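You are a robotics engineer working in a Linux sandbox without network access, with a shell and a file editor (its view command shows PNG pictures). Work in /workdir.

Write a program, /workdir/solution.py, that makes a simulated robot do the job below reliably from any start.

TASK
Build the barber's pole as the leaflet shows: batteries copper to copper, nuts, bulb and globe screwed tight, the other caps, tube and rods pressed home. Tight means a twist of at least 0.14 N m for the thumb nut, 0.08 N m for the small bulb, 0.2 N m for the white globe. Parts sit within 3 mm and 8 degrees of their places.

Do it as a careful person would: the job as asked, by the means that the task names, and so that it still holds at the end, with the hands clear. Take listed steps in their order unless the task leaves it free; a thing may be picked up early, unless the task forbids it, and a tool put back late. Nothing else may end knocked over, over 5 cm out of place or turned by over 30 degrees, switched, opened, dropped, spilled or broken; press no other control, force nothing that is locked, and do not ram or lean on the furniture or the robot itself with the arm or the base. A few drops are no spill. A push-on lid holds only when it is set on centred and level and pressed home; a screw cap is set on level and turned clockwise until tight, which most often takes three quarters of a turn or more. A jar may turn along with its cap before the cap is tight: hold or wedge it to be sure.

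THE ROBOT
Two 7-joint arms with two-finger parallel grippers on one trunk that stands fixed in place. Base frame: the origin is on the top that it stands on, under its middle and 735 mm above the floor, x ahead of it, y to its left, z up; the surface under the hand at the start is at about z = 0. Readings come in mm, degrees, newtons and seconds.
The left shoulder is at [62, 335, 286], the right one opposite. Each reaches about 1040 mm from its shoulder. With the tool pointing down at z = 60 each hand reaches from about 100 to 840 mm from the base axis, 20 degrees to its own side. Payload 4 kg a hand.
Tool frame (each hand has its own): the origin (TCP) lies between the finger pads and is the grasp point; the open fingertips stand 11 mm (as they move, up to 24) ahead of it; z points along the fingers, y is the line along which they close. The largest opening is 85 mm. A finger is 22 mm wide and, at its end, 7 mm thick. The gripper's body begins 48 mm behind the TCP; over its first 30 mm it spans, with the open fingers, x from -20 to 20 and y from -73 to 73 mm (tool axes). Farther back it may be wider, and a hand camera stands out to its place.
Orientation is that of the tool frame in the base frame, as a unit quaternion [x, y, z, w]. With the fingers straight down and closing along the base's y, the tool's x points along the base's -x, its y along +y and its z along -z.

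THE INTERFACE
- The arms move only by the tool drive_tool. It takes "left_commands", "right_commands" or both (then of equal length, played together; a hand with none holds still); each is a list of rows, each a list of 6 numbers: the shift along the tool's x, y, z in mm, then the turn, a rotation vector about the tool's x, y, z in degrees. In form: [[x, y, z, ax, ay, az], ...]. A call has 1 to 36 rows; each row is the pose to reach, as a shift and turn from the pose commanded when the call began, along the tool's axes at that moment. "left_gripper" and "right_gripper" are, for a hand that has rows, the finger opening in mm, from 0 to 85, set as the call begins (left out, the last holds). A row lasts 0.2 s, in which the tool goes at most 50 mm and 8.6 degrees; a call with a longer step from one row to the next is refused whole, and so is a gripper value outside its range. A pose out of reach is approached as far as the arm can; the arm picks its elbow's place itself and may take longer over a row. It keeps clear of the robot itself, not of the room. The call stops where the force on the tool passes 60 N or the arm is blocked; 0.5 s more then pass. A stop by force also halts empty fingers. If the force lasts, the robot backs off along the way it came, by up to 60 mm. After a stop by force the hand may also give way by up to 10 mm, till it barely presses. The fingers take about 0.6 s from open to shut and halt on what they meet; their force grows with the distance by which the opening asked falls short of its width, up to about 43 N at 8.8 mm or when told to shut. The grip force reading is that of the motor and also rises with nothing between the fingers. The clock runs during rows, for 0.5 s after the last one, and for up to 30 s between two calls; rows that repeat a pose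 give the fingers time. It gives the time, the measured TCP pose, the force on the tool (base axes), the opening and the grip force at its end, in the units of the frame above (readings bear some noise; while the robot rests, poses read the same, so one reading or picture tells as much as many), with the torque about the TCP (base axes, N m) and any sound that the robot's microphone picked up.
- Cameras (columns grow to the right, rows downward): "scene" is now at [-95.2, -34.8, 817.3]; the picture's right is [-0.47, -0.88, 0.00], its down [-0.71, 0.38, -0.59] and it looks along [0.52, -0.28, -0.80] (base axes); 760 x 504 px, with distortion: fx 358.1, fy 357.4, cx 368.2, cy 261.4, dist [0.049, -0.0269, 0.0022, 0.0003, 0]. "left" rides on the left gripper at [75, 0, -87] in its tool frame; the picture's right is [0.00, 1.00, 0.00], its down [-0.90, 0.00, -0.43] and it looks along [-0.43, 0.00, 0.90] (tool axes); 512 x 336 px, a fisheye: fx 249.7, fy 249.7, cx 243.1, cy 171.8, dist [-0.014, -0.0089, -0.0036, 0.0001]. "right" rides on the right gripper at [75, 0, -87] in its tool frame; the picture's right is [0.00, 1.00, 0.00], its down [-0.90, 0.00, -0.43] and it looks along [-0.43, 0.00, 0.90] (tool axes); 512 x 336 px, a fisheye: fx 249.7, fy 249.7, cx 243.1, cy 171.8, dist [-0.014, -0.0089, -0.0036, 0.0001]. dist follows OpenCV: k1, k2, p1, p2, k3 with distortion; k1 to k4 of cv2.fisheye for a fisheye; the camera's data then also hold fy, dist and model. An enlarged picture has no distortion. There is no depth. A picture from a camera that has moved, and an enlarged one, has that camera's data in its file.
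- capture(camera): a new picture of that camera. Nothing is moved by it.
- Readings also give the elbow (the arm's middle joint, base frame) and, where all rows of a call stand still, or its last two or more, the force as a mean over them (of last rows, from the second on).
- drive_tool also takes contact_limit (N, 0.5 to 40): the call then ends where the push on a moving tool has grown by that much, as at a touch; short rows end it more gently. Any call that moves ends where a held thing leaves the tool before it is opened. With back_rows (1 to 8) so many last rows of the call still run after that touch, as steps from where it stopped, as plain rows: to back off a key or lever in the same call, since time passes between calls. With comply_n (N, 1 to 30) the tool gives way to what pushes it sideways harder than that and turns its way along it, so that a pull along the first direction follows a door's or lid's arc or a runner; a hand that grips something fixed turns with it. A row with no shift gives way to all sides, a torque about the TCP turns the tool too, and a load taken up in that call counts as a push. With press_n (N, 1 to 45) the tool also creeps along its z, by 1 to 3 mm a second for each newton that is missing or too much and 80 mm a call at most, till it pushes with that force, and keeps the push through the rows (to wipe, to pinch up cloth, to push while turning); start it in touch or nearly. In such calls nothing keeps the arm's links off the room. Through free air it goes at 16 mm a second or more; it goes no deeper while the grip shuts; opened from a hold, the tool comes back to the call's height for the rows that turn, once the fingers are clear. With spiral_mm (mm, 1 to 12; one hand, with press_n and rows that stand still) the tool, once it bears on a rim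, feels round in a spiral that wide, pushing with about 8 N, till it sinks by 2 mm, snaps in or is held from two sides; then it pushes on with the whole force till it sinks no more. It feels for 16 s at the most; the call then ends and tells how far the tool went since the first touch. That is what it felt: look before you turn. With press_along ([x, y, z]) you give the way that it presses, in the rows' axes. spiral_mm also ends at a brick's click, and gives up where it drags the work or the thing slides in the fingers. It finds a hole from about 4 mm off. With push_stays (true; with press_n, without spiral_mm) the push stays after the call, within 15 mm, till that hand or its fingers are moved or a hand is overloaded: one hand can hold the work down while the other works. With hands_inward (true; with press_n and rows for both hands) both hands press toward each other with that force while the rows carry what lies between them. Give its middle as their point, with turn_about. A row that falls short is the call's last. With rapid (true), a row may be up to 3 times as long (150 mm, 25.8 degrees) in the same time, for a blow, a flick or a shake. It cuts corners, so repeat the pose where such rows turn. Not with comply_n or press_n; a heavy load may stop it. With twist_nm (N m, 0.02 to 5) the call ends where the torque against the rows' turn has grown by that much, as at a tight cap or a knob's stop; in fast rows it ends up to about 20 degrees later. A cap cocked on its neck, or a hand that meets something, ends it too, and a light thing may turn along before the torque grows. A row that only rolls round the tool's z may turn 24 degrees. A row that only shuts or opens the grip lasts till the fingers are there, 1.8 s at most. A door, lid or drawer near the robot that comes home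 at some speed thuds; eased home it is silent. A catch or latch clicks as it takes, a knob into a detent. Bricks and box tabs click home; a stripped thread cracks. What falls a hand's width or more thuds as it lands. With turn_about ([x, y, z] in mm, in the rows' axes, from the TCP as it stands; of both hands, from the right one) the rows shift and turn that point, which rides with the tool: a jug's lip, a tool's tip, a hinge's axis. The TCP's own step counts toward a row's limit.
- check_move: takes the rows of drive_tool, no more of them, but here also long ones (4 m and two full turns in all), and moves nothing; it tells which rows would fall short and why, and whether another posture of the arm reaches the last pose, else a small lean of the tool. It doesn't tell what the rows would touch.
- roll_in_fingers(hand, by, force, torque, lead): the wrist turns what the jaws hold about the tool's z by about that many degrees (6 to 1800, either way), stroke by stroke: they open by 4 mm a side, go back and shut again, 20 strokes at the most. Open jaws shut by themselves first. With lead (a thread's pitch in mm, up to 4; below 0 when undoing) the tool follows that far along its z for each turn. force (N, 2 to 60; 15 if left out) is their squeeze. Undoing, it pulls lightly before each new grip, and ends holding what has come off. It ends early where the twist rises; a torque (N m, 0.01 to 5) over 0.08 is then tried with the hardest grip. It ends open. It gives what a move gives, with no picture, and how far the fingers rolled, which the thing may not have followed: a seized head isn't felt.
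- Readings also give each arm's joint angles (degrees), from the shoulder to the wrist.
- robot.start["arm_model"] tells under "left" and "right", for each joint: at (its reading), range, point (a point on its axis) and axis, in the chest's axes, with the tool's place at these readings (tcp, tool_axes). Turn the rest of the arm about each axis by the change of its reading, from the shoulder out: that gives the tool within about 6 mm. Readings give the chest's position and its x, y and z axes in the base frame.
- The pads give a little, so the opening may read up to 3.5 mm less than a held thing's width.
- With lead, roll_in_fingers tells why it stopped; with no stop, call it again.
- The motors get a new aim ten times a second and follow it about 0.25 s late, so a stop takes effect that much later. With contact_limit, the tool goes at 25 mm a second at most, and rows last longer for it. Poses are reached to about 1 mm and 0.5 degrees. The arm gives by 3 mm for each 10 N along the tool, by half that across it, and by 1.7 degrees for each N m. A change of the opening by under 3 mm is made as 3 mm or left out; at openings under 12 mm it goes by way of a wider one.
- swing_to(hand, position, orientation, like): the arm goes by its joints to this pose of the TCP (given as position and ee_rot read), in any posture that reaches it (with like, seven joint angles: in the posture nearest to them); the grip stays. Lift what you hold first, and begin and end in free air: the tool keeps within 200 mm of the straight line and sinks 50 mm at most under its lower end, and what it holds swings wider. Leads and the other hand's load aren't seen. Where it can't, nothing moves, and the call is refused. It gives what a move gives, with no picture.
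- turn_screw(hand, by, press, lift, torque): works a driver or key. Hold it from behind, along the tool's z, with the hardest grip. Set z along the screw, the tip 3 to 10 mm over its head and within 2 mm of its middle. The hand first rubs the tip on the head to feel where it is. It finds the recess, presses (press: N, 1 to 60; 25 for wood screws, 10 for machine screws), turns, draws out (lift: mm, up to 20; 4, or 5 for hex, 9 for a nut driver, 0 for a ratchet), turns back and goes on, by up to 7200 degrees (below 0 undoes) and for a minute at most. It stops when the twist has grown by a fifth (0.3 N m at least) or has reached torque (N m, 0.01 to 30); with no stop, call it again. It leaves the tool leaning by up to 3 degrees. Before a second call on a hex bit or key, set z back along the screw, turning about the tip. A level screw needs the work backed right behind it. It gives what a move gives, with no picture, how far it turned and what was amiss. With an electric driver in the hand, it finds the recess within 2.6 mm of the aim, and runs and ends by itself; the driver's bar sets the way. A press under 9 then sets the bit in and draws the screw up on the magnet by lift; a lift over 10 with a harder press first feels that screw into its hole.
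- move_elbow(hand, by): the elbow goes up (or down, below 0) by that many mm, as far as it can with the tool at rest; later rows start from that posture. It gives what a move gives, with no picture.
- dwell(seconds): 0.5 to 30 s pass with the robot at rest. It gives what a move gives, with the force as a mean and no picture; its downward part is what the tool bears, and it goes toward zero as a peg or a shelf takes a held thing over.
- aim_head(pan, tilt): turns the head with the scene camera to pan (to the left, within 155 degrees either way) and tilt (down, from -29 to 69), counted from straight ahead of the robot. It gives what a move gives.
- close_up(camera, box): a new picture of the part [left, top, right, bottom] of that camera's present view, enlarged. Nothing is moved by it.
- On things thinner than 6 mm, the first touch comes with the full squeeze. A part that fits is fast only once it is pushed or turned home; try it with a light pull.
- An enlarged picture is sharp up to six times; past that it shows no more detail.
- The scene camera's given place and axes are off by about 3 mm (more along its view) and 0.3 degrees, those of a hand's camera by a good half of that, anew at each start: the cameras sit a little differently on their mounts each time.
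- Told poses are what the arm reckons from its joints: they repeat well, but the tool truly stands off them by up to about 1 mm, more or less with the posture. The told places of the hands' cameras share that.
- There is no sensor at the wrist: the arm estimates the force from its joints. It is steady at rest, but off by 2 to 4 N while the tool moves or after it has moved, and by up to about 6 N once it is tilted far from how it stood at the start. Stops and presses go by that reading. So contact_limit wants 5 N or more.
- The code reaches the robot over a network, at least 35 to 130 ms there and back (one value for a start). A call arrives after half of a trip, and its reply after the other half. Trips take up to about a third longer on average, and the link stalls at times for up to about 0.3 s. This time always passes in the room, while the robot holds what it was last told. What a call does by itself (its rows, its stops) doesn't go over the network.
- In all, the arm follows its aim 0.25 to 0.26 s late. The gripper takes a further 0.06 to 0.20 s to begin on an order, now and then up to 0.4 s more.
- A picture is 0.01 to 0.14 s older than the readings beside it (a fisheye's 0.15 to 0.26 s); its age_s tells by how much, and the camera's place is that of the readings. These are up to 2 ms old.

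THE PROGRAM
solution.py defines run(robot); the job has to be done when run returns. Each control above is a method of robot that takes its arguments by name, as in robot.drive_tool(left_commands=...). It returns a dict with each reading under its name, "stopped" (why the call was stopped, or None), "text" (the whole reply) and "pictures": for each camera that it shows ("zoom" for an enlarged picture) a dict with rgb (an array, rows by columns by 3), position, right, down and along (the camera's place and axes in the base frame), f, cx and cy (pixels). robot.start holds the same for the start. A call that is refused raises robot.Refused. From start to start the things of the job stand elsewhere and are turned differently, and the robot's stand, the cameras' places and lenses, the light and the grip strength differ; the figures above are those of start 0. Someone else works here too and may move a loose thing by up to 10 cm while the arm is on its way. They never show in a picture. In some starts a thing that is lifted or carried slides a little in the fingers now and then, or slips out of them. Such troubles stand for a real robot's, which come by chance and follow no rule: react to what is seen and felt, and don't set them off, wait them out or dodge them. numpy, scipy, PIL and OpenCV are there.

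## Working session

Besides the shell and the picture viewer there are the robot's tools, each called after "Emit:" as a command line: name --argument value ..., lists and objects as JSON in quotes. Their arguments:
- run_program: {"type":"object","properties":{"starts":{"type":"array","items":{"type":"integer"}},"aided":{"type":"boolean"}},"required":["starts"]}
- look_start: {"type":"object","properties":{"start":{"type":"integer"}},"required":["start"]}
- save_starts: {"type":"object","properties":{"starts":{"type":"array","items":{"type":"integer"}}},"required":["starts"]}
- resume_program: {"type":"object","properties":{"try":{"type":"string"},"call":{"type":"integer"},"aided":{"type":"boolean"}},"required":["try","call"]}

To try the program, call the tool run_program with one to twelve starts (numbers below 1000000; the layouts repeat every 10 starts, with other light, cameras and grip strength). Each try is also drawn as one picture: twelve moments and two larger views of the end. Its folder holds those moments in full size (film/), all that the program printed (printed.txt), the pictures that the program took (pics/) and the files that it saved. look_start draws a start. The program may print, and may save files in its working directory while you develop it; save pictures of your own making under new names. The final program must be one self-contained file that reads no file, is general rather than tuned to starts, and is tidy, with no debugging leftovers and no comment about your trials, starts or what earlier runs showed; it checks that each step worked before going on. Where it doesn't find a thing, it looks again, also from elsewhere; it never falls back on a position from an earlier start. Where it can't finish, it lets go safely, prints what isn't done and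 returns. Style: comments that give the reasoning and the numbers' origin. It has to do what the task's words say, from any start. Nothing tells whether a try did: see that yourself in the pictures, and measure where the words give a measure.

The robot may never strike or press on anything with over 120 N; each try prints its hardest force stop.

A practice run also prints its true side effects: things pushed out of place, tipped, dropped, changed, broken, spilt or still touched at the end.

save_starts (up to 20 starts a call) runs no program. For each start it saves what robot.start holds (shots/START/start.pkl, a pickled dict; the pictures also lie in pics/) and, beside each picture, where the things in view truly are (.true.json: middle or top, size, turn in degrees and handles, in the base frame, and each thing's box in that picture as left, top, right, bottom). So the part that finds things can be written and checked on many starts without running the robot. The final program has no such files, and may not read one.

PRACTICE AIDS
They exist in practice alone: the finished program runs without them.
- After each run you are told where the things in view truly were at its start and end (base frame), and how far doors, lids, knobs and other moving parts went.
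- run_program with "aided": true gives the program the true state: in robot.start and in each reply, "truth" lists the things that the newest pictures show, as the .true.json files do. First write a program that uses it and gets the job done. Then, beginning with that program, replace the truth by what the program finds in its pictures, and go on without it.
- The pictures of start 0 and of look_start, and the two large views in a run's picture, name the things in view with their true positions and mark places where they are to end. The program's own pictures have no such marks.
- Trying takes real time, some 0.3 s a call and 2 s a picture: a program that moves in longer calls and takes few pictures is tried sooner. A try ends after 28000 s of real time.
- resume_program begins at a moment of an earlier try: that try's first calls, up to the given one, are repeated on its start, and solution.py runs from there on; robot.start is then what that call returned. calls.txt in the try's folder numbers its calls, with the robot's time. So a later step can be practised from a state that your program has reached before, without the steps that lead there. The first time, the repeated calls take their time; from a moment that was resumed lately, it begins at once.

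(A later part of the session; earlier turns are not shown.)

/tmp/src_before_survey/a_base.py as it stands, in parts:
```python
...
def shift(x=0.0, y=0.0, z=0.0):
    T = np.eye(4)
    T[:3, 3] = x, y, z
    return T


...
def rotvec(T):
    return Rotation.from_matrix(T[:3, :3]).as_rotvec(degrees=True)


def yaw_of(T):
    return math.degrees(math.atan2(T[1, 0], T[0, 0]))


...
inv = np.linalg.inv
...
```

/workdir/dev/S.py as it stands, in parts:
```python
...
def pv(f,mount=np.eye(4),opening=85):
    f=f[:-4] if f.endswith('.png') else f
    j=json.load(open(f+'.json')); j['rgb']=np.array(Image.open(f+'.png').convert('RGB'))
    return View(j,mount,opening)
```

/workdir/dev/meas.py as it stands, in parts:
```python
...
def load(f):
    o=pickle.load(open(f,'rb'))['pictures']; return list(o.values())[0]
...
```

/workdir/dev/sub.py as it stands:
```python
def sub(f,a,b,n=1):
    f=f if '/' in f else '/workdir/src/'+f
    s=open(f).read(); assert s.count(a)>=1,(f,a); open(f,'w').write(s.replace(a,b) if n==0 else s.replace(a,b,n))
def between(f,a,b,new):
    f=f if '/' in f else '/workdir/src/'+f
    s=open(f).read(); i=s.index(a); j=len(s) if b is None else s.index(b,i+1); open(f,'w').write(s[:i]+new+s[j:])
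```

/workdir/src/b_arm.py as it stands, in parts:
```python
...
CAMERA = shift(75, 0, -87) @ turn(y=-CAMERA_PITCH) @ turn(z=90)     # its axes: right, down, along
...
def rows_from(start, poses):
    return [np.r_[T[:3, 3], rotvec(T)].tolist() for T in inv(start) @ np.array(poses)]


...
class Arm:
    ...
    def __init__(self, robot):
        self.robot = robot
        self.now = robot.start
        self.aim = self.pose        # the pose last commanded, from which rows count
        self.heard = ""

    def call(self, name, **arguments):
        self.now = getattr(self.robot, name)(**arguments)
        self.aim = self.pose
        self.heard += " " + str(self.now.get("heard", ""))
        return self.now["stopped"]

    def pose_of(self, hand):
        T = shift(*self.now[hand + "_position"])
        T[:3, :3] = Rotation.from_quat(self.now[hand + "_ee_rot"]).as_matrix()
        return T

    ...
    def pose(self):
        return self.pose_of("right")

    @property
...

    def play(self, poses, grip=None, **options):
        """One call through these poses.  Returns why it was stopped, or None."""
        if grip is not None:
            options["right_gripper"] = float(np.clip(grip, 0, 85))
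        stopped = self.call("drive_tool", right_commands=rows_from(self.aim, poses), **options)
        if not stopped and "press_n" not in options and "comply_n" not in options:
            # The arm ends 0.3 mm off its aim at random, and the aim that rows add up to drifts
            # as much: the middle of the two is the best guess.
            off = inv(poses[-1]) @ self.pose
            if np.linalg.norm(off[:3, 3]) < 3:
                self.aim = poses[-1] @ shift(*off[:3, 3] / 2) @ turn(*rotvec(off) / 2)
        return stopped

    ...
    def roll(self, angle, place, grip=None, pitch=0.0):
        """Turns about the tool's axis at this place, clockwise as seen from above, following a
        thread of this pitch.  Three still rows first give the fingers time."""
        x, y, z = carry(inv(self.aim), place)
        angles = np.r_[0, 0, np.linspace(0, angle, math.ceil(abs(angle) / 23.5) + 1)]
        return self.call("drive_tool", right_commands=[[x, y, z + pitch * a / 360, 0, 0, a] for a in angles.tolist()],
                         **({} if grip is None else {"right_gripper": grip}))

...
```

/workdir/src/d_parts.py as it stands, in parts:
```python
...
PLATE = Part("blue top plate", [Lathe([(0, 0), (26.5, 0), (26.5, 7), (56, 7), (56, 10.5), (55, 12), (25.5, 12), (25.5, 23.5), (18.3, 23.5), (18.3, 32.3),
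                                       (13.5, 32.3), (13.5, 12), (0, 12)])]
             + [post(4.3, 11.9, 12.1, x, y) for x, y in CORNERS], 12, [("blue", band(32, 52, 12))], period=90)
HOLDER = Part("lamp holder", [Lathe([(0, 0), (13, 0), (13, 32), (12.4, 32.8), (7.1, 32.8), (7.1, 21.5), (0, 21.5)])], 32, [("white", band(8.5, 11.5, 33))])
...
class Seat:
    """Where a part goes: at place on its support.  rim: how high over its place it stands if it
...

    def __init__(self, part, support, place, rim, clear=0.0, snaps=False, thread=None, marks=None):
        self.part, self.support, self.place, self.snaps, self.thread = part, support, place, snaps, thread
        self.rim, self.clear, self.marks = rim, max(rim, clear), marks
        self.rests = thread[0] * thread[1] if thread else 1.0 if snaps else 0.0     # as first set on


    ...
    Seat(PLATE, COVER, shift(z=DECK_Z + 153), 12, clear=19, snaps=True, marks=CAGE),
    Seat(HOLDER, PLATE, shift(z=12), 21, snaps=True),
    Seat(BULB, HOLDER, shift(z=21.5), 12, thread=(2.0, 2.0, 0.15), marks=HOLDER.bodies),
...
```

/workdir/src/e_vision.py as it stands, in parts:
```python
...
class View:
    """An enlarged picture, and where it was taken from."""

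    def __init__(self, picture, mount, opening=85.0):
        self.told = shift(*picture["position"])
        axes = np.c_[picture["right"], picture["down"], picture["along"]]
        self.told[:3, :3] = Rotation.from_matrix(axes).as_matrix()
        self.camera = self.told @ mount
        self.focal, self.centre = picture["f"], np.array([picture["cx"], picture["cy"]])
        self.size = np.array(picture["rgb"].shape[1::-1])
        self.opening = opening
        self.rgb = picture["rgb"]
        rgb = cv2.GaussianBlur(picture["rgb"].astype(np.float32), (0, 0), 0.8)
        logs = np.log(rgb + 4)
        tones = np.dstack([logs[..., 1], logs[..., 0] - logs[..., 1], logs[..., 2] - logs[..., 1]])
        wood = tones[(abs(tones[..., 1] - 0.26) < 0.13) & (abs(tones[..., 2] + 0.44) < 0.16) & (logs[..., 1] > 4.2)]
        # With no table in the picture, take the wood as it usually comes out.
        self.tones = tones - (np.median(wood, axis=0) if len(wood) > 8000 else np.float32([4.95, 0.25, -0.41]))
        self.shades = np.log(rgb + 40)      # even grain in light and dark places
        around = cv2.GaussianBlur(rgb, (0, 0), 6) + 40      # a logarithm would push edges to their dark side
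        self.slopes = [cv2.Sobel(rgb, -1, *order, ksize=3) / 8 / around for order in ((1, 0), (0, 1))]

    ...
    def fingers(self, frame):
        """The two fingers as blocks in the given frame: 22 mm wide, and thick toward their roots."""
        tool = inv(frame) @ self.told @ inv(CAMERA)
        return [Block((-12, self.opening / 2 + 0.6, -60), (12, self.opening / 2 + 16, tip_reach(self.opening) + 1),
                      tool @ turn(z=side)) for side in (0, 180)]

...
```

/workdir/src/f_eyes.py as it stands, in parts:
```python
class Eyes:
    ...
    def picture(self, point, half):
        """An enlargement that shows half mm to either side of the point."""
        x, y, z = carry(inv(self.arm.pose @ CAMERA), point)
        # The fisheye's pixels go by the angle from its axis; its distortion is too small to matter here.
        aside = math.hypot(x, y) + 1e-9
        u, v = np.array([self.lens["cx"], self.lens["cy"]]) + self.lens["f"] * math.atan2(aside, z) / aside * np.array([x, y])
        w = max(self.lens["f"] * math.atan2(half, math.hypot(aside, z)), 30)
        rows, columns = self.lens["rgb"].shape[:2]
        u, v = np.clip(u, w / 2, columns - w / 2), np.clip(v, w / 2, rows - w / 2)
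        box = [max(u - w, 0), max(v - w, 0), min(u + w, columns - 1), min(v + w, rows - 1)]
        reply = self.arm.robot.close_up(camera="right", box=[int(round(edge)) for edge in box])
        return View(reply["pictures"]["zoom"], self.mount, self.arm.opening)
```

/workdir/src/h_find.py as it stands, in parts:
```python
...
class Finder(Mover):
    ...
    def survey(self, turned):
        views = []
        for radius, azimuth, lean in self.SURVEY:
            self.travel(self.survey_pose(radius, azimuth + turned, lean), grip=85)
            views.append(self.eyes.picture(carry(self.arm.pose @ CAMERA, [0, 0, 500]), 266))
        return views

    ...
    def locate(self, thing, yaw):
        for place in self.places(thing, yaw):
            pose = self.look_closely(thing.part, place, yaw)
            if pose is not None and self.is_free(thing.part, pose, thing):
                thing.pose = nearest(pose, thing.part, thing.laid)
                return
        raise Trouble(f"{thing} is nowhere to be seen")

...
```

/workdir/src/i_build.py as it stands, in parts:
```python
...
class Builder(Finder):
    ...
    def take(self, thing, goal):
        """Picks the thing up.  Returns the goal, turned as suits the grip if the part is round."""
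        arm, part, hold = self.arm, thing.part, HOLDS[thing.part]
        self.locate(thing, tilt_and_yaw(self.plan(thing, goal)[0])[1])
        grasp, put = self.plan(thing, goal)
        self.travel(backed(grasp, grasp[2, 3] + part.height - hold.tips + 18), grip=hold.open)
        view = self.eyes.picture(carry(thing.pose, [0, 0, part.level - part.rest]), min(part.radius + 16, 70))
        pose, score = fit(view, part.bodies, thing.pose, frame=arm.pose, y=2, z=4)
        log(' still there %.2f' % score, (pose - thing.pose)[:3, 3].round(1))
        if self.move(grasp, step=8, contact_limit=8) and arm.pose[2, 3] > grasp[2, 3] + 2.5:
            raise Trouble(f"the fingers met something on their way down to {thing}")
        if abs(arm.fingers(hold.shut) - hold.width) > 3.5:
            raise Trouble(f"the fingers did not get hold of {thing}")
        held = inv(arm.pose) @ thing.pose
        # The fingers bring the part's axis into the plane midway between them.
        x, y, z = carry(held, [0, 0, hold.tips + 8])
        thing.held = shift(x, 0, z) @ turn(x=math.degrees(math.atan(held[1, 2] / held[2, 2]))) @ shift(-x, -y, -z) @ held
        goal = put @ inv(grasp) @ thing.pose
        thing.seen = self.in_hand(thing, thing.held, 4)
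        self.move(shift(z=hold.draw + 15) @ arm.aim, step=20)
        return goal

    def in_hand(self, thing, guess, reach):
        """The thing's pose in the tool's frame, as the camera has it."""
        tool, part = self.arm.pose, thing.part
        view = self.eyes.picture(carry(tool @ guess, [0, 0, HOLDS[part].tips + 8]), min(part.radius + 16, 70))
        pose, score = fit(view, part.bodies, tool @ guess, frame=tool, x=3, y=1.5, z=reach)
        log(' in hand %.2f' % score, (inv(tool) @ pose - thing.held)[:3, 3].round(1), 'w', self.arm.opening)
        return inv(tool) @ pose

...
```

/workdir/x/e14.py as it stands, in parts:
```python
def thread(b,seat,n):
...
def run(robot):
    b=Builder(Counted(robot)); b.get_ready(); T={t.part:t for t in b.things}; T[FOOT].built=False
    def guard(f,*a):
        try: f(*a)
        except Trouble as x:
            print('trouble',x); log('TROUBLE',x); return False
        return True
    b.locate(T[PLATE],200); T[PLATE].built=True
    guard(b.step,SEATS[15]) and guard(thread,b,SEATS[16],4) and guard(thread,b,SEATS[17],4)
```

```bash
cd /workdir/dev; cat > t18.py <<'EOF'
from S import *
for s in range(10):
    st=pickle.load(open(f'/workdir/shots/{s}/start.pkl','rb')); p=st['pictures']['right']
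    T=shift(*st['right_position']); T[:3,:3]=Rotation.from_quat(st['right_ee_rot']).as_matrix()
    C=shift(*p['position']); C[:3,:3]=Rotation.from_matrix(np.c_[p['right'],p['down'],p['along']]).as_matrix()
    D=inv(T)@C; print(s,D[:3,3].round(2),rotvec(inv(CAMERA)@D).round(2),p['f'],p['cx'],p['cy'],st['right_ee_rot'])
EOF
python t18.py; cut -c1-300 ../runs/027_start38/pics/051_zoom.json; python - <<'EOF'
import pickle
o=pickle.load(open('/workdir/runs/007_start14/survey.pkl','rb'))
print(o[0].keys()); print(o[0]['text'][:900])
EOF
```

```text
0 [ 74.03   0.18 -86.55] [ 0.07  0.04 -0.07] 249.7 243.1 171.8 [0.001, 1.0, -0.001, 0.001]
1 [ 74.7    0.85 -86.9 ] [ 0.1  -0.06  0.15] 249.7 243.1 171.8 [-0.001, 1.0, 0.0, 0.0]
2 [ 74.2  -0.9 -86.8] [-0.07 -0.   -0.03] 249.7 243.1 171.8 [0.0, 1.0, 0.0, 0.0]
3 [ 75.5    1.05 -86.7 ] [ 0.05 -0.04  0.01] 249.7 243.1 171.8 [0.001, 1.0, 0.0, 0.0]
4 [ 76.13   0.25 -86.55] [-0.04  0.06  0.02] 249.7 243.1 171.8 [0.001, 1.0, 0.0, 0.001]
5 [ 75.3  -0.9 -87. ] [-0.06 -0.11  0.04] 249.7 243.1 171.8 [0.0, 1.0, 0.0, 0.0]
6 [ 75.6   0.8 -86.7] [ 0.02 -0.02 -0.  ] 249.7 243.1 171.8 [0.0, 1.0, 0.0, 0.0]
7 [ 75.9  -0.7 -86.6] [ 0.01  0.08 -0.03] 249.7 243.1 171.8 [0.0, 1.0, 0.0, 0.0]
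8 [ 75.    0.6 -86.9] [ 0.05  0.09 -0.  ] 249.7 243.1 171.8 [0.0, 1.0, 0.0, 0.0]
9 [ 75.93  -0.65 -86.85] [-0.04  0.05  0.03] 249.7 243.1 171.8 [0.0, 1.0, -0.002, 0.001]
{"position": [584.2, -120.2, 134.6], "right": [-0.8668, -0.4986, -0.0006], "down": [-0.4514, 0.7842, 0.4256], "along": [-0.2118, 0.3693, -0.9048], "f": 1056.4, "cx": 256.4, "cy": 52.2, "age_s": 0.249}
dict_keys(['stopped', 'text', '1.73 times; it has an f, cx and cy of its own', 'pictures'])
1.73 times; it has an f, cx and cy of its own
```

```bash
cd /workdir/dev; python - <<'EOF'
from sub import *
sub('b_arm.py','''        self.now = robot.start
''','''        self.now = robot.start
        self.midline = 0.0          # how far the fingers truly meet beside the told TCP, along its y
        self.gauged = 0
''')
sub('b_arm.py','''        return self.pose_of("right")
''','''        return self.pose_of("right") @ shift(y=self.midline)
''')
sub('b_arm.py','''    def play(self, poses''','''    def gauge(self, y):
        """Takes in that a part between the fingers was seen at this y: up to 2 mm, the same all
        through a job.  Returns by how much the tool's frame has been shifted for it."""
        self.gauged += 1
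        self.midline += y / self.gauged
        self.aim = self.aim @ shift(y=y / self.gauged)
        return y / self.gauged

    def play(self, poses''')
sub('b_arm.py','''        stopped = self.call("drive_tool", right_commands=rows_from(self.aim, poses), **options)''','''        told = shift(y=-self.midline)
        stopped = self.call("drive_tool", right_commands=rows_from(self.aim @ told, np.array(poses) @ told), **options)''')
sub('b_arm.py','''                         **({} if grip''','''                         turn_about=[0, self.midline, 0], **({} if grip''')
sub('e_vision.py','def __init__(self, picture, mount, opening=85.0):','def __init__(self, picture, mount, tool, opening):')
sub('e_vision.py','        self.opening = opening\n','        self.tool, self.opening = tool, opening\n')
sub('e_vision.py','''        tool = inv(frame) @ self.told @ inv(CAMERA)
''','''        tool = inv(frame) @ self.tool
''')
sub('f_eyes.py','self.mount, self.arm.opening)','self.mount, self.arm.pose, self.arm.opening)')
sub('i_build.py','''        thing.seen = self.in_hand(thing, thing.held, 4)
''','''        seen = self.in_hand(thing, thing.held, 4)
        thing.seen = shift(y=-arm.gauge((seen - thing.held)[1, 3])) @ seen
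''')
sub('d_parts.py','''    def __init__(self, part, support, place, rim, clear=0.0, snaps=False, thread=None, marks=None):''','''    def __init__(self, part, support, place, rim, clear=0.0, rests=0.0, snaps=False, thread=None, marks=None):''')
sub('d_parts.py','''self.rests = thread[0] * thread[1] if thread else 1.0 if snaps else 0.0     # as first set on''','''self.rests = rests or (thread[0] * thread[1] if thread else 1.0 if snaps else 0.0)''')
sub('d_parts.py','''Seat(HOLDER, PLATE, shift(z=12), 21, snaps=True)''','''Seat(HOLDER, PLATE, shift(z=12), 21, rests=13, snaps=True)''')
sub('/workdir/dev/S.py','''    return View(j,mount,opening)''','''    v=View(j,mount,None,opening); v.tool=v.told@inv(CAMERA); return v''')
sub('/workdir/x/e14.py',"    b.locate(T[PLATE],200)","    keep=json.dump([(t.part.name,*t.pose[:2,3].round(1),round(yaw_of(t.pose))) for t in b.things],open('layout.json','w'))\n    b.locate(T[PLATE],200)")
EOF
python fake.py 9 | head -1; cd ..; dev/mk.sh x/e14.py
```

```text
9 cpu 16 sim 712 calls 328 {'3': 6, '4': 5, '5': 5, '9': 0, '10': 4, '11': 6, '12': 6, '13': 6, '17': 0, '18': 5, '19': 0}
1414 solution.py
```

Emit:
run_program --starts '[41,48]' --aided true

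```text
start 41: the program ran to its end; ended at 274 s after 146 calls; force stops 0; side effects: none; picture: runs/028_start41/film.png
truly, at the start (base frame, mm): iron pole foot middle [436.0, -248.0, 30.0], turned 140.0 degrees; gear motor middle [606.0, -224.0, 24.0], turned 136.0 degrees; round battery middle [649.0, -601.0, 19.0], turned 132.0 degrees; round battery middle [688.0, -566.0, 19.0], turned 132.0 degrees; red pole cover middle [571.0, -430.0, 23.0], turned 119.0 degrees; striped drum middle [293.0, -307.0, 70.0], turned 120.0 degrees; open sign middle [217.0, 137.0, 25.0], turned 126.0 degrees; thumb nut middle [677.0, -270.0, 7.0], turned 168.0 degrees; thumb nut middle [693.0, -326.0, 7.0], turned 125.0 degrees; ribbed switch cap middle [324.0, 94.0, 8.0], turned 123.0 degrees; drive disc middle [763.0, -457.0, 15.0], turned 157.0 degrees; clear tube middle [156.0, -254.0, 80.0], turned 162.0 degrees; guard rod middle [202.0, -74.0, 92.0], turned 134.0 degrees; guard rod middle [174.0, -45.0, 92.0], turned 134.0 degrees; guard rod middle [146.0, -16.0, 92.0], turned 134.0 degrees; guard rod middle [118.0, 12.0, 92.0], turned 134.0 degrees
truly, at the end (base frame, mm): iron pole foot middle [436.0, -248.0, 30.0], turned 140.0 degrees; gear motor middle [606.0, -224.0, 24.0], turned 136.0 degrees; round battery middle [649.0, -601.0, 19.0], turned 132.0 degrees; round battery middle [688.0, -566.0, 19.0], turned 132.0 degrees; red pole cover middle [571.0, -430.0, 23.0], turned 119.0 degrees; striped drum middle [293.0, -307.0, 70.0], turned 120.0 degrees; open sign middle [217.0, 137.0, 25.0], turned 126.0 degrees; thumb nut middle [677.0, -270.0, 7.0], turned 168.0 degrees; thumb nut middle [693.0, -326.0, 7.0], turned 125.0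 degrees; ribbed switch cap middle [324.0, 94.0, 8.0], turned 123.0 degrees; drive disc middle [763.0, -457.0, 15.0], turned 157.0 degrees; clear tube middle [156.0, -254.0, 80.0], turned 162.0 degrees; guard rod middle [202.0, -74.0, 92.0], turned 134.0 degrees; guard rod middle [174.0, -45.0, 92.0], turned 134.0 degrees; guard rod middle [146.0, -16.0, 92.0], turned 134.0 degrees; guard rod middle [118.0, 12.0, 92.0], turned 134.0 degrees

start 48: the program ran to its end; ended at 117 s after 58 calls; force stops 0; side effects: none; picture: runs/028_start48/film.png
truly, at the start (base frame, mm): iron pole foot middle [448.0, -192.0, 30.0], turned 135.0 degrees; gear motor middle [582.0, -150.0, 24.0], turned 146.0 degrees; round battery middle [663.0, -476.0, 19.0], turned 113.0 degrees; round battery middle [711.0, -456.0, 19.0], turned 113.0 degrees; red pole cover middle [546.0, -364.0, 23.0], turned 135.0 degrees; striped drum middle [275.0, -230.0, 70.0], turned 115.0 degrees; open sign middle [157.0, 104.0, 25.0], turned 136.0 degrees; thumb nut middle [630.0, -250.0, 7.0], turned 108.0 degrees; thumb nut middle [712.0, -222.0, 7.0], turned 162.0 degrees; ribbed switch cap middle [379.0, 108.0, 8.0], turned 107.0 degrees; drive disc middle [724.0, -357.0, 15.0], turned 155.0 degrees; clear tube middle [210.0, -69.0, 80.0], turned 135.0 degrees; guard rod middle [182.0, -165.0, 92.0], turned 142.0 degrees; guard rod middle [150.0, -140.0, 92.0], turned 142.0 degrees; guard rod middle [119.0, -116.0, 92.0], turned 142.0 degrees; guard rod middle [87.0, -91.0, 92.0], turned 142.0 degrees
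truly, at the end (base frame, mm): iron pole foot middle [448.0, -192.0, 30.0], turned 135.0 degrees; gear motor middle [582.0, -150.0, 24.0], turned 146.0 degrees; round battery middle [663.0, -476.0, 19.0], turned 113.0 degrees; round battery middle [711.0, -456.0, 19.0], turned 113.0 degrees; red pole cover middle [546.0, -364.0, 23.0], turned 135.0 degrees; striped drum middle [275.0, -230.0, 70.0], turned 115.0 degrees; open sign middle [157.0, 104.0, 25.0], turned 136.0 degrees; thumb nut middle [630.0, -250.0, 7.0], turned 108.0 degrees; thumb nut middle [712.0, -222.0, 7.0], turned 162.0 degrees; ribbed switch cap middle [379.0, 108.0, 8.0], turned 107.0 degrees; drive disc middle [724.0, -357.0, 15.0], turned 155.0 degrees; clear tube middle [210.0, -69.0, 80.0], turned 135.0 degrees; guard rod middle [182.0, -165.0, 92.0], turned 142.0 degrees; guard rod middle [150.0, -140.0, 92.0], turned 142.0 degrees; guard rod middle [119.0, -116.0, 92.0], turned 142.0 degrees; guard rod middle [87.0, -91.0, 92.0], turned 142.0 degrees
the arm fell short of its goal
the hand cannot get at the lamp holder
the hand cannot get at the lamp holder
the hand cannot get at the lamp holder
trouble the lamp holder could not be put in its place
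```

```bash
cd /workdir; cat runs/028_start41/log.txt | cut -c1-220; echo ------; cat runs/028_start48/log.txt | cut -c1-220; cat x/e14.py
```

```text
  travel 428 [428, 428] 429
  travel 429 [429, 429] 429
  travel 428 [428, 428] 429
  travel 428 [428, 428] 429
  travel 429 [429, 429] 429
  travel 429 [429, 429] 436
  travel 436 [436, 436] 436
  travel 436 [436, 436] 436
stock 1.25 white globe [256.   5.] 0
stock 1.23 striped drum [ 293. -307.] 0
stock 1.23 blue top plate [335. -95.] 43
stock 1.23 sign [216. 137.] 125
stock 1.16 thumb nut [ 676. -270.] 0
stock 1.16 switch cap [323.  95.] 0
stock 1.16 lamp holder [483. -85.] 0
stock 1.11 bulb [389.   2.] 0
stock 1.10 red cover [ 570. -429.] 119
stock 1.02 iron foot [ 435. -247.] 140
stock 1.02 motor [ 606. -221.] 136
stock 0.99 thumb nut [ 693. -325.] 0
stock 0.96 drive disc [ 764. -456.] 0
stock 0.95 brass finial [340.  58.] 0
stock 0.89 guard rod [146. -17.] 0
stock 0.88 guard rod [118.  12.] 0
stock 0.87 clear tube [ 155. -254.] 0
stock 0.82 battery [ 688. -565.] 132
stock 0.80 guard rod [174. -46.] 0
stock 0.79 guard rod [202. -73.] 0
stock 0.55 battery [ 649. -600.] 132
  travel 436 [436, 188] 188
 close look iron foot [(0.69, [433.8, -247.7], 139.7)]
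  travel 187 [187, 187] 245
  travel 245 [245, 125] 125
  travel 124 [124, 124] 125
  travel 124 [124, 124] 245
mount [-0.4   0.18  0.71] [ 0.16  0.06 -0.66] [ 434.8  -247.34] 140.22
  travel 245 [245, 156] 156
 close look blue top plate [(0.71, [335.5, -95.7], 43.3)]
== 15 the lamp holder #32 t79
 plan 7 lean 0 rolls -11 -8
  travel 155 [155, 136] 136
 sight 0.75 [-0.2 -1. ] 0.0
 plan 7 lean 0 rolls -31 -28
  travel 135 [135, 133] 133
 close look lamp holder [(0.85, [482.0, -85.5], 0.0), (0.12, [479.2, -90.9], 0.0)]
 plan 7 lean 0 rolls -31 -28
  travel 132 [132, 75] 75
 still there 0.87 [-0.1 -0.7 -0.8]
 in hand 0.79 [-1.4  1.3  1.6] w 24.8
  travel 63 [97, 97] 94
 in hand 0.76 [-2.1 -0.2  2.5] w 24.8
  touch #46 [ 0.4  0.2 10.9] F-0  
  press16 #47 [1.7 0.3 0.1] F6  heard: snap
 inspect 0.65 [-0.   0.5 -1.9] 
== the bulb
  travel 88 [133, 133] 148
 sight 0.73 [-0.5  1.3] -0.0
 marks 0.71 [ 1.  -0.2] 0.0
 plan 8 lean 0 rolls -46 -48
  travel 148 [148, 135] 135
 close look bulb [(0.85, [388.7, 0.6], 0.0), (0.22, [382.8, 1.6], 0.0)]
 plan 8 lean 0 rolls -46 -48
  travel 135 [135, 89] 89
 still there 0.68 [-0.1 -0.7  0.3]
 in hand 0.62 [-1.5  0.1  1.8] w 22.9
  travel 73 [93, 93, 108, 108] 102
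 in hand 0.64 [-1.8  0.   1.9] w 22.9
  above #63 [-0.6  0.6 17. ] F-1  
  touch #64 [-0.4 -0.2  6.7] F-0  
  press6 #65 [-0.1  0.   6. ] F6  
  free #67 [-0.1  0.   6. ] F-0  
  shut w22.9 #70 [0.1 0.  2.6] F-2  
  turn Mz -0.04 #71 [ 0.6 -1.5  1.4] F2  
     plate yaw 37  holder 
  turn Mz 0.10 #73 [-1.4 -0.9  0.2] F5  
     plate yaw 39  holder 
  shut w22.3 #77 [-0.5 -1.  -2.6] F-1  
  turn Mz 0.06 #78 [-0.4 -2.5 -4.1] F1  
     plate yaw 33  holder 
  turn Mz 0.01 #80 [-2.  -1.7 -5.1] F3  
     plate yaw 31  holder 
  shut w22.9 #84 [-0.8  0.1 -6.7] F1  
  turn Mz 0.03 #85 [ 0.4 -2.7 -7.8] F5  
     plate yaw 31  holder 
  turn Mz 0.02 #87 [-2.5 -1.7 -8.7] F2  
     plate yaw 37  holder 
  shut w22.9 #91 [ 0.8  0.5 -9.2] F1  
  turn Mz 0.14 #92 [ 0.7 -2.3 -9.4] F1  
     plate yaw 37  holder 
  turn Mz 0.07 #94 [-1.4 -2.1 -9.2] F0  
     plate yaw 30  holder 
 inspect 0.70 [-2.2 -0.1 -4.5] 
== the white globe
  travel 122 [137, 137] 135
 sight 0.71 [ 0.7 -2.6] 1.6
 plan 14 lean 0 rolls -10 -10
  travel 135 [195, 195] 149
 close look white globe [(0.84, [256.1, 4.0], 0.0), (0.07, [239.6, -10.6], 0.0)]
 plan 16 lean 0 rolls -10 -10
  travel 149 [149, 106] 106
 still there 0.79 [ 0.9 -1.1 -1.4]
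 in hand 0.81 [ 0.4 -0.5  0.5] w 59.2
  travel 53 [88, 88, 133, 133] 131
 in hand 0.80 [-0.1 -0.2  0.8] w 59.2
  above #111 [ 0.3  0.1 13.9] F-3  
  touch #112 [0.6 0.4 7.7] F-0  
  press6 #113 [0.6 0.5 7.5] F7  
  free #115 [0.6 0.5 7.5] F-1  
  shut w58.3 #118 [0.2 0.4 4.1] F-3  
  turn Mz 0.03 #119 [1.5 0.  2.8] F4  
     plate yaw 21  holder 
  turn Mz 0.07 #121 [0.  0.3 2.1] F2  
     plate yaw 7  holder 
  shut w57.2 #125 [-0.5 -0.  -0.2] F-2  
  turn Mz 0.13 #126 [ 1.4 -2.7 -0.9] F4  
     plate yaw -5  holder 
  turn Mz 0.07 #128 [-2.2 -0.5 -1.7] F1  
     plate yaw -20  holder 
  shut w58.9 #132 [-0.2 -0.8 -4.1] F-3  
  turn Mz -0.02 #133 [-0.3 -0.5 -4.8] F5  
     plate yaw -35  holder 
  turn Mz 0.12 #135 [ 0.9  0.1 -5.7] F1  
     plate yaw -42  holder 
  shut w58.0 #139 [-2.1 -1.5 -7.8] F-2  
  turn Mz -0.02 #140 [-1.7 -3.2 -8.2] F4  
     plate yaw -27  holder 
  turn Mz 0.07 #142 [-2.4 -1.5 -8.5] F2  
     plate yaw -53  holder 
 inspect 0.37 [-2.2 -0.   3.5] 
------
  travel 429 [429, 429] 429
  travel 429 [429, 429] 429
  travel 429 [429, 429] 429
  travel 429 [429, 429] 429
  travel 428 [428, 428] 429
  travel 429 [429, 429] 436
  travel 436 [436, 436] 436
  travel 436 [436, 436] 436
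stock 1.30 lamp holder [550. -54.] 0
stock 1.26 white globe [220.  56.] 0
stock 1.21 striped drum [ 275. -229.] 0
stock 1.19 switch cap [378. 110.] 0
stock 1.17 thumb nut [ 631. -249.] 0
stock 1.16 blue top plate [333. -20.] 44
stock 1.16 sign [154. 102.] 135
stock 1.12 bulb [410.  61.] 0
stock 1.09 thumb nut [ 711. -218.] 0
stock 1.03 iron foot [ 449. -190.] 135
stock 1.01 drive disc [ 725. -355.] 0
stock 1.01 clear tube [209. -69.] 0
stock 0.99 red cover [ 547. -361.] 135
stock 0.94 motor [ 582. -147.] 146
stock 0.94 brass finial [315. 124.] 0
stock 0.90 battery [ 711. -451.] 114
stock 0.84 battery [ 664. -472.] 113
stock 0.66 guard rod [ 86. -92.] 0
stock 0.65 guard rod [ 179. -165.] 0
stock 0.63 guard rod [ 148. -140.] 0
stock 0.56 guard rod [ 119. -115.] 0
  travel 436 [436, 188] 188
 close look iron foot [(0.52, [449.6, -189.9], 134.8)]
  travel 188 [188, 188] 245
  travel 245 [245, 125] 125
  travel 124 [124, 124] 125
  travel 125 [125, 125] 245
mount [ 1.44 -0.97 -3.15] [-0.1   0.12 -0.15] [ 448.91 -192.12] 134.9
  travel 245 [245, 142] 142
 close look blue top plate [(0.74, [334.4, -22.5], 44.1)]
== 15 the lamp holder #32 t79
 plan 7 lean 0 rolls -30 -25
  travel 142 [166, 166] 136
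 sight 0.77 [-0. -0.] -0.0
 plan 9 lean 0 rolls -80 -75
  travel 136 [136, 133] 133
 close look lamp holder [(0.82, [550.6, -55.8], 0.0), (0.14, [547.6, -61.0], 0.0)]
 plan 9 lean 0 rolls -80 -75
  travel 132 [132, 75] 75
 still there 0.91 [-0.4 -0.2 -1.2]
 in hand 0.83 [-0.3 -0.2  1.6] w 25.2
  travel 62 [97, 97] 94
 in hand 0.79 [-0.6  0.5  1.9] w 25.2
  touch #46 [ 0.2  0.1 13. ] F6  
  press16 #47 [0.4 0.2 4.7] F14  
  press24 #48 [ 0.8  0.4 -2.4] F22  heard: snap
SHORT []
TROUBLE the arm fell short of its goal [334. -23.  12.] 
== 15 the lamp holder #52 t107
TROUBLE the hand cannot get at the lamp holder [334. -23.   0.] 
== 15 the lamp holder #54 t111
TROUBLE the hand cannot get at the lamp holder [334. -23.   0.] 
== 15 the lamp holder #56 t114
TROUBLE the hand cannot get at the lamp holder [334. -23.   0.] 
TROUBLE the lamp holder could not be put in its place
def thread(b,seat,n):
    a=b.arm; t=next(t for t in b.things if t.part is seat.part); rep.name=NAMES[t.part]; hold=HOLDS[t.part]; k=SEATS.index(seat)
    log('==',t)
    goal=b.sight(seat,170); goal=b.take(t,goal); a.heard=''
    b.travel(shift(z=seat.clear+14)@goal@inv(t.held)); b.mind_slide(t); tool=goal@inv(t.held)
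    b.move(shift(z=seat.rim+5)@tool,step=5,contact_limit=8); rep(a,t.held,goal,'above')
    b.move(shift(z=-6)@tool,step=2,contact_limit=6); rep(a,t.held,goal,'touch')
    b.press(6); rep(a,t.held,goal,'press6')
    keep(b.eyes.picture(carry(goal,[0,0,seat.rim]),45),'on%d'%k)
    b.let_go(t); rep(a,inv(a.pose)@t.pose,goal,'free')
    x,y,z=t.pose[:3,3]; tool=shift(x,y,z+hold.tips)@DOWN@shift(z=-tip_reach(hold.width)); held=inv(tool)@t.pose
    a.go(tool@turn(z=wrist_roll(tool)-wrist_roll(a.pose)))
    for s in range(n):
        a.roll(wrist_roll(a.pose)-120,np.r_[x,y,a.pose[2,3]]); a.fingers(hold.shut); rep(a,held,goal,'shut w%.1f'%a.opening)
        for h in range(2):
            a.call('drive_tool',right_commands=[[0,0,0,0,0,20*(i+1)] for i in range(6)],press_n=4)
            rep(a,held,goal,'turn Mz %.2f'%a.now['right_ft_torque'][2])
            v=b.eyes.picture(carry(goal,[0,0,0]),65); P=b.built(PLATE)[0]
            P.pose=nearest(best_yaw(v,PLATE,P.pose),PLATE,yaw_of(P.pose)); log('     plate yaw %.0f'%yaw_of(P.pose),tru(a,'crown'),'holder',tru(a,'holder'))
        a.fingers(hold.width+9)
    t.pose=goal; b.inspect(t,goal); t.built=True
def run(robot):
    b=Builder(Counted(robot)); b.get_ready(); T={t.part:t for t in b.things}; T[FOOT].built=False
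    def guard(f,*a):
        try: f(*a)
        except Trouble as x:
            print('trouble',x); log('TROUBLE',x); return False
        return True
    keep=json.dump([(t.part.name,*t.pose[:2,3].round(1),round(yaw_of(t.pose))) for t in b.things],open('layout.json','w'))
    b.locate(T[PLATE],200); T[PLATE].built=True
    guard(b.step,SEATS[15]) and guard(thread,b,SEATS[16],4) and guard(thread,b,SEATS[17],4)
```

```bash
cd /workdir; wc -l src/*.py dev/*.py; cat src/a_base.py src/b_arm.py
```

```text
    62 src/a_base.py
   175 src/b_arm.py
   124 src/c_shapes.py
   140 src/d_parts.py
   271 src/e_vision.py
    22 src/f_eyes.py
   162 src/g_room.py
   158 src/h_find.py
   245 src/i_build.py
    19 dev/S.py
    25 dev/circ.py
    63 dev/fake.py
    28 dev/leaf.py
    82 dev/lib0.py
    42 dev/meas.py
    12 dev/mont.py
    25 dev/rz.py
     6 dev/sub.py
     9 dev/t1.py
    18 dev/t10.py
     7 dev/t11.py
    13 dev/t12.py
    19 dev/t13.py
    28 dev/t14.py
    12 dev/t15.py
    11 dev/t16.py
    11 dev/t17.py
     6 dev/t18.py
    19 dev/t2.py
    25 dev/t3.py
    42 dev/t4.py
    10 dev/t5.py
    13 dev/t6.py
    19 dev/t7.py
    14 dev/t8.py
     9 dev/t9.py
    24 dev/xlib.py
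  1970 total
"""Builds the barber's pole from its kit with the right arm.

Lengths are mm, angles degrees, forces N.  A pose is a 4 x 4 matrix in the base frame.
Every part has its own frame: the origin under its middle, z up as it stands on the table.
"""
import copy
import itertools
import math

import cv2
import numpy as np
from scipy.optimize import least_squares
from scipy.spatial.transform import Rotation


class Trouble(Exception):
    """A step did not work out."""


# ----------------------------------------------------------------------------- poses

def shift(x=0.0, y=0.0, z=0.0):
    T = np.eye(4)
    T[:3, 3] = x, y, z
    return T


def turn(x=0.0, y=0.0, z=0.0):
    """A pose that only turns, by this rotation vector."""
    T = np.eye(4)
    T[:3, :3] = Rotation.from_rotvec([x, y, z], degrees=True).as_matrix()
    return T


def upright(x, y, z=0.0, yaw=0.0):
    return shift(x, y, z) @ turn(z=yaw)


def carry(T, points):
    return np.asarray(points, float) @ T[:3, :3].T + T[:3, 3]


def rotvec(T):
    return Rotation.from_matrix(T[:3, :3]).as_rotvec(degrees=True)


def yaw_of(T):
    return math.degrees(math.atan2(T[1, 0], T[0, 0]))


def wrap(angle, period=360.0):
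    return (angle + period / 2) % period - period / 2


def apart(A, B):
    """Distance between two poses, seen from above."""
    return float(np.linalg.norm(A[:2, 3] - B[:2, 3]))


inv = np.linalg.inv
DOWN = turn(y=180)      # fingers straight down, the hand camera looking along the base's x


# ----------------------------------------------------------------------------- the arm

SHOULDER = np.array([62.0, -335.0, 286.0])
WRIST_BACK = 310.0      # TCP to the wrist's bend, from arm_model
ARM_SPAN = 735.0        # upper arm and forearm, from arm_model
CAMERA_PITCH = 25.5     # the hand camera looks inward by asin(0.43)
CAMERA = shift(75, 0, -87) @ turn(y=-CAMERA_PITCH) @ turn(z=90)     # its axes: right, down, along


def bearing(T):
    """Direction from the shoulder to the wrist of a tool pose."""
    wrist = carry(T, [0, 0, -WRIST_BACK]) - SHOULDER
    return math.degrees(math.atan2(wrist[1], wrist[0]))


def tilt_and_yaw(T):
    """Splits a tool pose into a level rotation vector that leans it, and its yaw."""
    axis = np.cross([0, 0, -1.0], T[:3, 2])
    sine = np.linalg.norm(axis)
    tilt = axis / max(sine, 1e-9) * math.degrees(math.atan2(sine, -T[2, 2]))
    return tilt, yaw_of(turn(*-tilt) @ T @ DOWN)


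def wrist_roll(T):
    """About what the last joint reads at this pose: with the elbow up it is the yaw counted
    from the arm's bearing, less 170 degrees."""
    return wrap(tilt_and_yaw(T)[1] - bearing(T) - 170)


def reachable(T, spare=1.0):
    """Whether the arm takes this pose with its elbow up and its joints off their ends.  Poses to
    work at keep the whole spare; poses on the way may use it up."""
    to_wrist = carry(T, [0, 0, -WRIST_BACK]) - SHOULDER
    span = np.linalg.norm(to_wrist)
    if not 230 + 15 * spare < span < ARM_SPAN - 4 - 10 * spare or abs(wrist_roll(T)) > 160 - 15 * spare:
        return False
    # The forearm (314 mm) dips under the line to the wrist by the angle of the arm's triangle.
    dip = math.acos((span ** 2 + 314 ** 2 - 421 ** 2) / (2 * span * 314))
    slope = math.asin(to_wrist[2] / span) - dip
    out = to_wrist[:2] / np.linalg.norm(to_wrist[:2])
    forearm = np.r_[out * math.cos(slope), math.sin(slope)]
    return math.degrees(math.acos(forearm @ T[:3, 2])) < 115 - 5 * spare     # the wrist bends 117 at most


def tip_reach(opening):
    """How far the fingertips stand ahead of the TCP: they swing on links of 57 mm."""
    return math.sqrt(57.15 ** 2 - (opening / 2 - 4.9) ** 2) - 32.0


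def line(start, goal, step):
    """Poses from start to goal, gentle at both ends.  The yaw goes the way round that the
    last joint allows."""
    tilt0, yaw0 = tilt_and_yaw(start)
    tilt1, yaw1 = tilt_and_yaw(goal)
    about = wrist_roll(goal) - wrist_roll(start) + bearing(goal) - bearing(start)
    swing = about + wrap(yaw1 - yaw0 - about)
    way = goal[:3, 3] - start[:3, 3]
    rows = max(np.linalg.norm(way) / step, math.hypot(swing, np.linalg.norm(tilt1 - tilt0)) / 8)
    speeds = np.ones(1 if rows < 0.3 else math.ceil(rows + 1))
    speeds[[0, -1]] = 0.5
    return [shift(*(start[:3, 3] + s * way)) @ turn(*(tilt0 + s * (tilt1 - tilt0)))
            @ turn(z=yaw0 + s * swing) @ DOWN for s in np.cumsum(speeds) / speeds.sum()]


def rows_from(start, poses):
    return [np.r_[T[:3, 3], rotvec(T)].tolist() for T in inv(start) @ np.array(poses)]


def camera_at(point, yaw, lean=0.0):
    """The tool pose that puts the hand camera at this point."""
    tool = turn(z=yaw) @ DOWN @ turn(y=lean)
    return shift(*(point - (tool @ CAMERA)[:3, 3])) @ tool


class Arm:
    """The right arm, moved by poses in the base frame."""

    def __init__(self, robot):
        self.robot = robot
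        self.now = robot.start
        self.midline = 0.0          # how far the fingers truly meet beside the told TCP, along its y
        self.gauged = 0
        self.aim = self.pose        # the pose last commanded, from which rows count
        self.heard = ""

    def call(self, name, **arguments):
        self.now = getattr(self.robot, name)(**arguments)
        self.aim = self.pose
        self.heard += " " + str(self.now.get("heard", ""))
        return self.now["stopped"]

    def pose_of(self, hand):
        T = shift(*self.now[hand + "_position"])
        T[:3, :3] = Rotation.from_quat(self.now[hand + "_ee_rot"]).as_matrix()
        return T

    @property
    def pose(self):
        return self.pose_of("right") @ shift(y=self.midline)

    @property
    def opening(self):
        return self.now["right_grip_width"]

    @property
    def force(self):
        return np.array(self.now["right_contact_force"])

    def gauge(self, y):
        """Takes in that a part between the fingers was seen at this y: up to 2 mm, the same all
        through a job.  Returns by how much the tool's frame has been shifted for it."""
        self.gauged += 1
        self.midline += y / self.gauged
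        self.aim = self.aim @ shift(y=y / self.gauged)
        return y / self.gauged

    def play(self, poses, grip=None, **options):
        """One call through these poses.  Returns why it was stopped, or None."""
        if grip is not None:
            options["right_gripper"] = float(np.clip(grip, 0, 85))
        told = shift(y=-self.midline)
        stopped = self.call("drive_tool", right_commands=rows_from(self.aim @ told, np.array(poses) @ told), **options)
        if not stopped and "press_n" not in options and "comply_n" not in options:
            # The arm ends 0.3 mm off its aim at random, and the aim that rows add up to drifts
            # as much: the middle of the two is the best guess.
            off = inv(poses[-1]) @ self.pose
            if np.linalg.norm(off[:3, 3]) < 3:
                self.aim = poses[-1] @ shift(*off[:3, 3] / 2) @ turn(*rotvec(off) / 2)
        return stopped

    def go(self, *goals, step=45.0, grip=None, **options):
        """Straight lines through the goals.  Returns why it was stopped, or None."""
        poses, at = [], self.aim
        for goal in goals:
            poses += line(at, goal, step)
            at = goal
        while poses:
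            back = inv(self.aim)
            count = len(list(itertools.takewhile(
                lambda T: np.linalg.norm(rotvec(back @ T)) < 165, poses[:36])))
            stopped = self.play(poses[:count], grip=grip, **options)
            if stopped:
                return stopped
            poses, grip = poses[count:], None
            if poses:       # the arm has stopped a little off the line: rejoin it
                poses = line(self.aim, poses[0], step) + poses[1:]
        return None

    def roll(self, angle, place, grip=None, pitch=0.0):
        """Turns about the tool's axis at this place, clockwise as seen from above, following a
        thread of this pitch.  Three still rows first give the fingers time."""
        x, y, z = carry(inv(self.aim), place)
        angles = np.r_[0, 0, np.linspace(0, angle, math.ceil(abs(angle) / 23.5) + 1)]
        return self.call("drive_tool", right_commands=[[x, y, z + pitch * a / 360, 0, 0, a] for a in angles.tolist()],
                         turn_about=[0, self.midline, 0], **({} if grip is None else {"right_gripper": grip}))

    def swing(self, goal):
        """Goes by the joints to this pose, into the elbow-up posture that all planning assumes."""
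        like = [bearing(goal), 15, 0, 72, 0, 70, wrist_roll(goal)]
        return self.call("swing_to", hand="right", position=goal[:3, 3].tolist(), like=like,
                         orientation=Rotation.from_matrix(goal[:3, :3]).as_quat().tolist())

    def park_left(self):
        """The left arm is not needed.  It goes out to its own side, straight across and with
        its last joint turned away from its end."""
        start = self.pose_of("left")
        way = np.array([330, 720, 380]) - start[:3, 3]
        steps = np.linspace(0, 1, 25)[1:]
        self.call("drive_tool", left_commands=rows_from(start, [shift(*(s * way)) @ start @ turn(z=-70 * s) for s in steps]))

    def fingers(self, opening):
        self.play([self.aim], grip=opening)
        return self.opening
```

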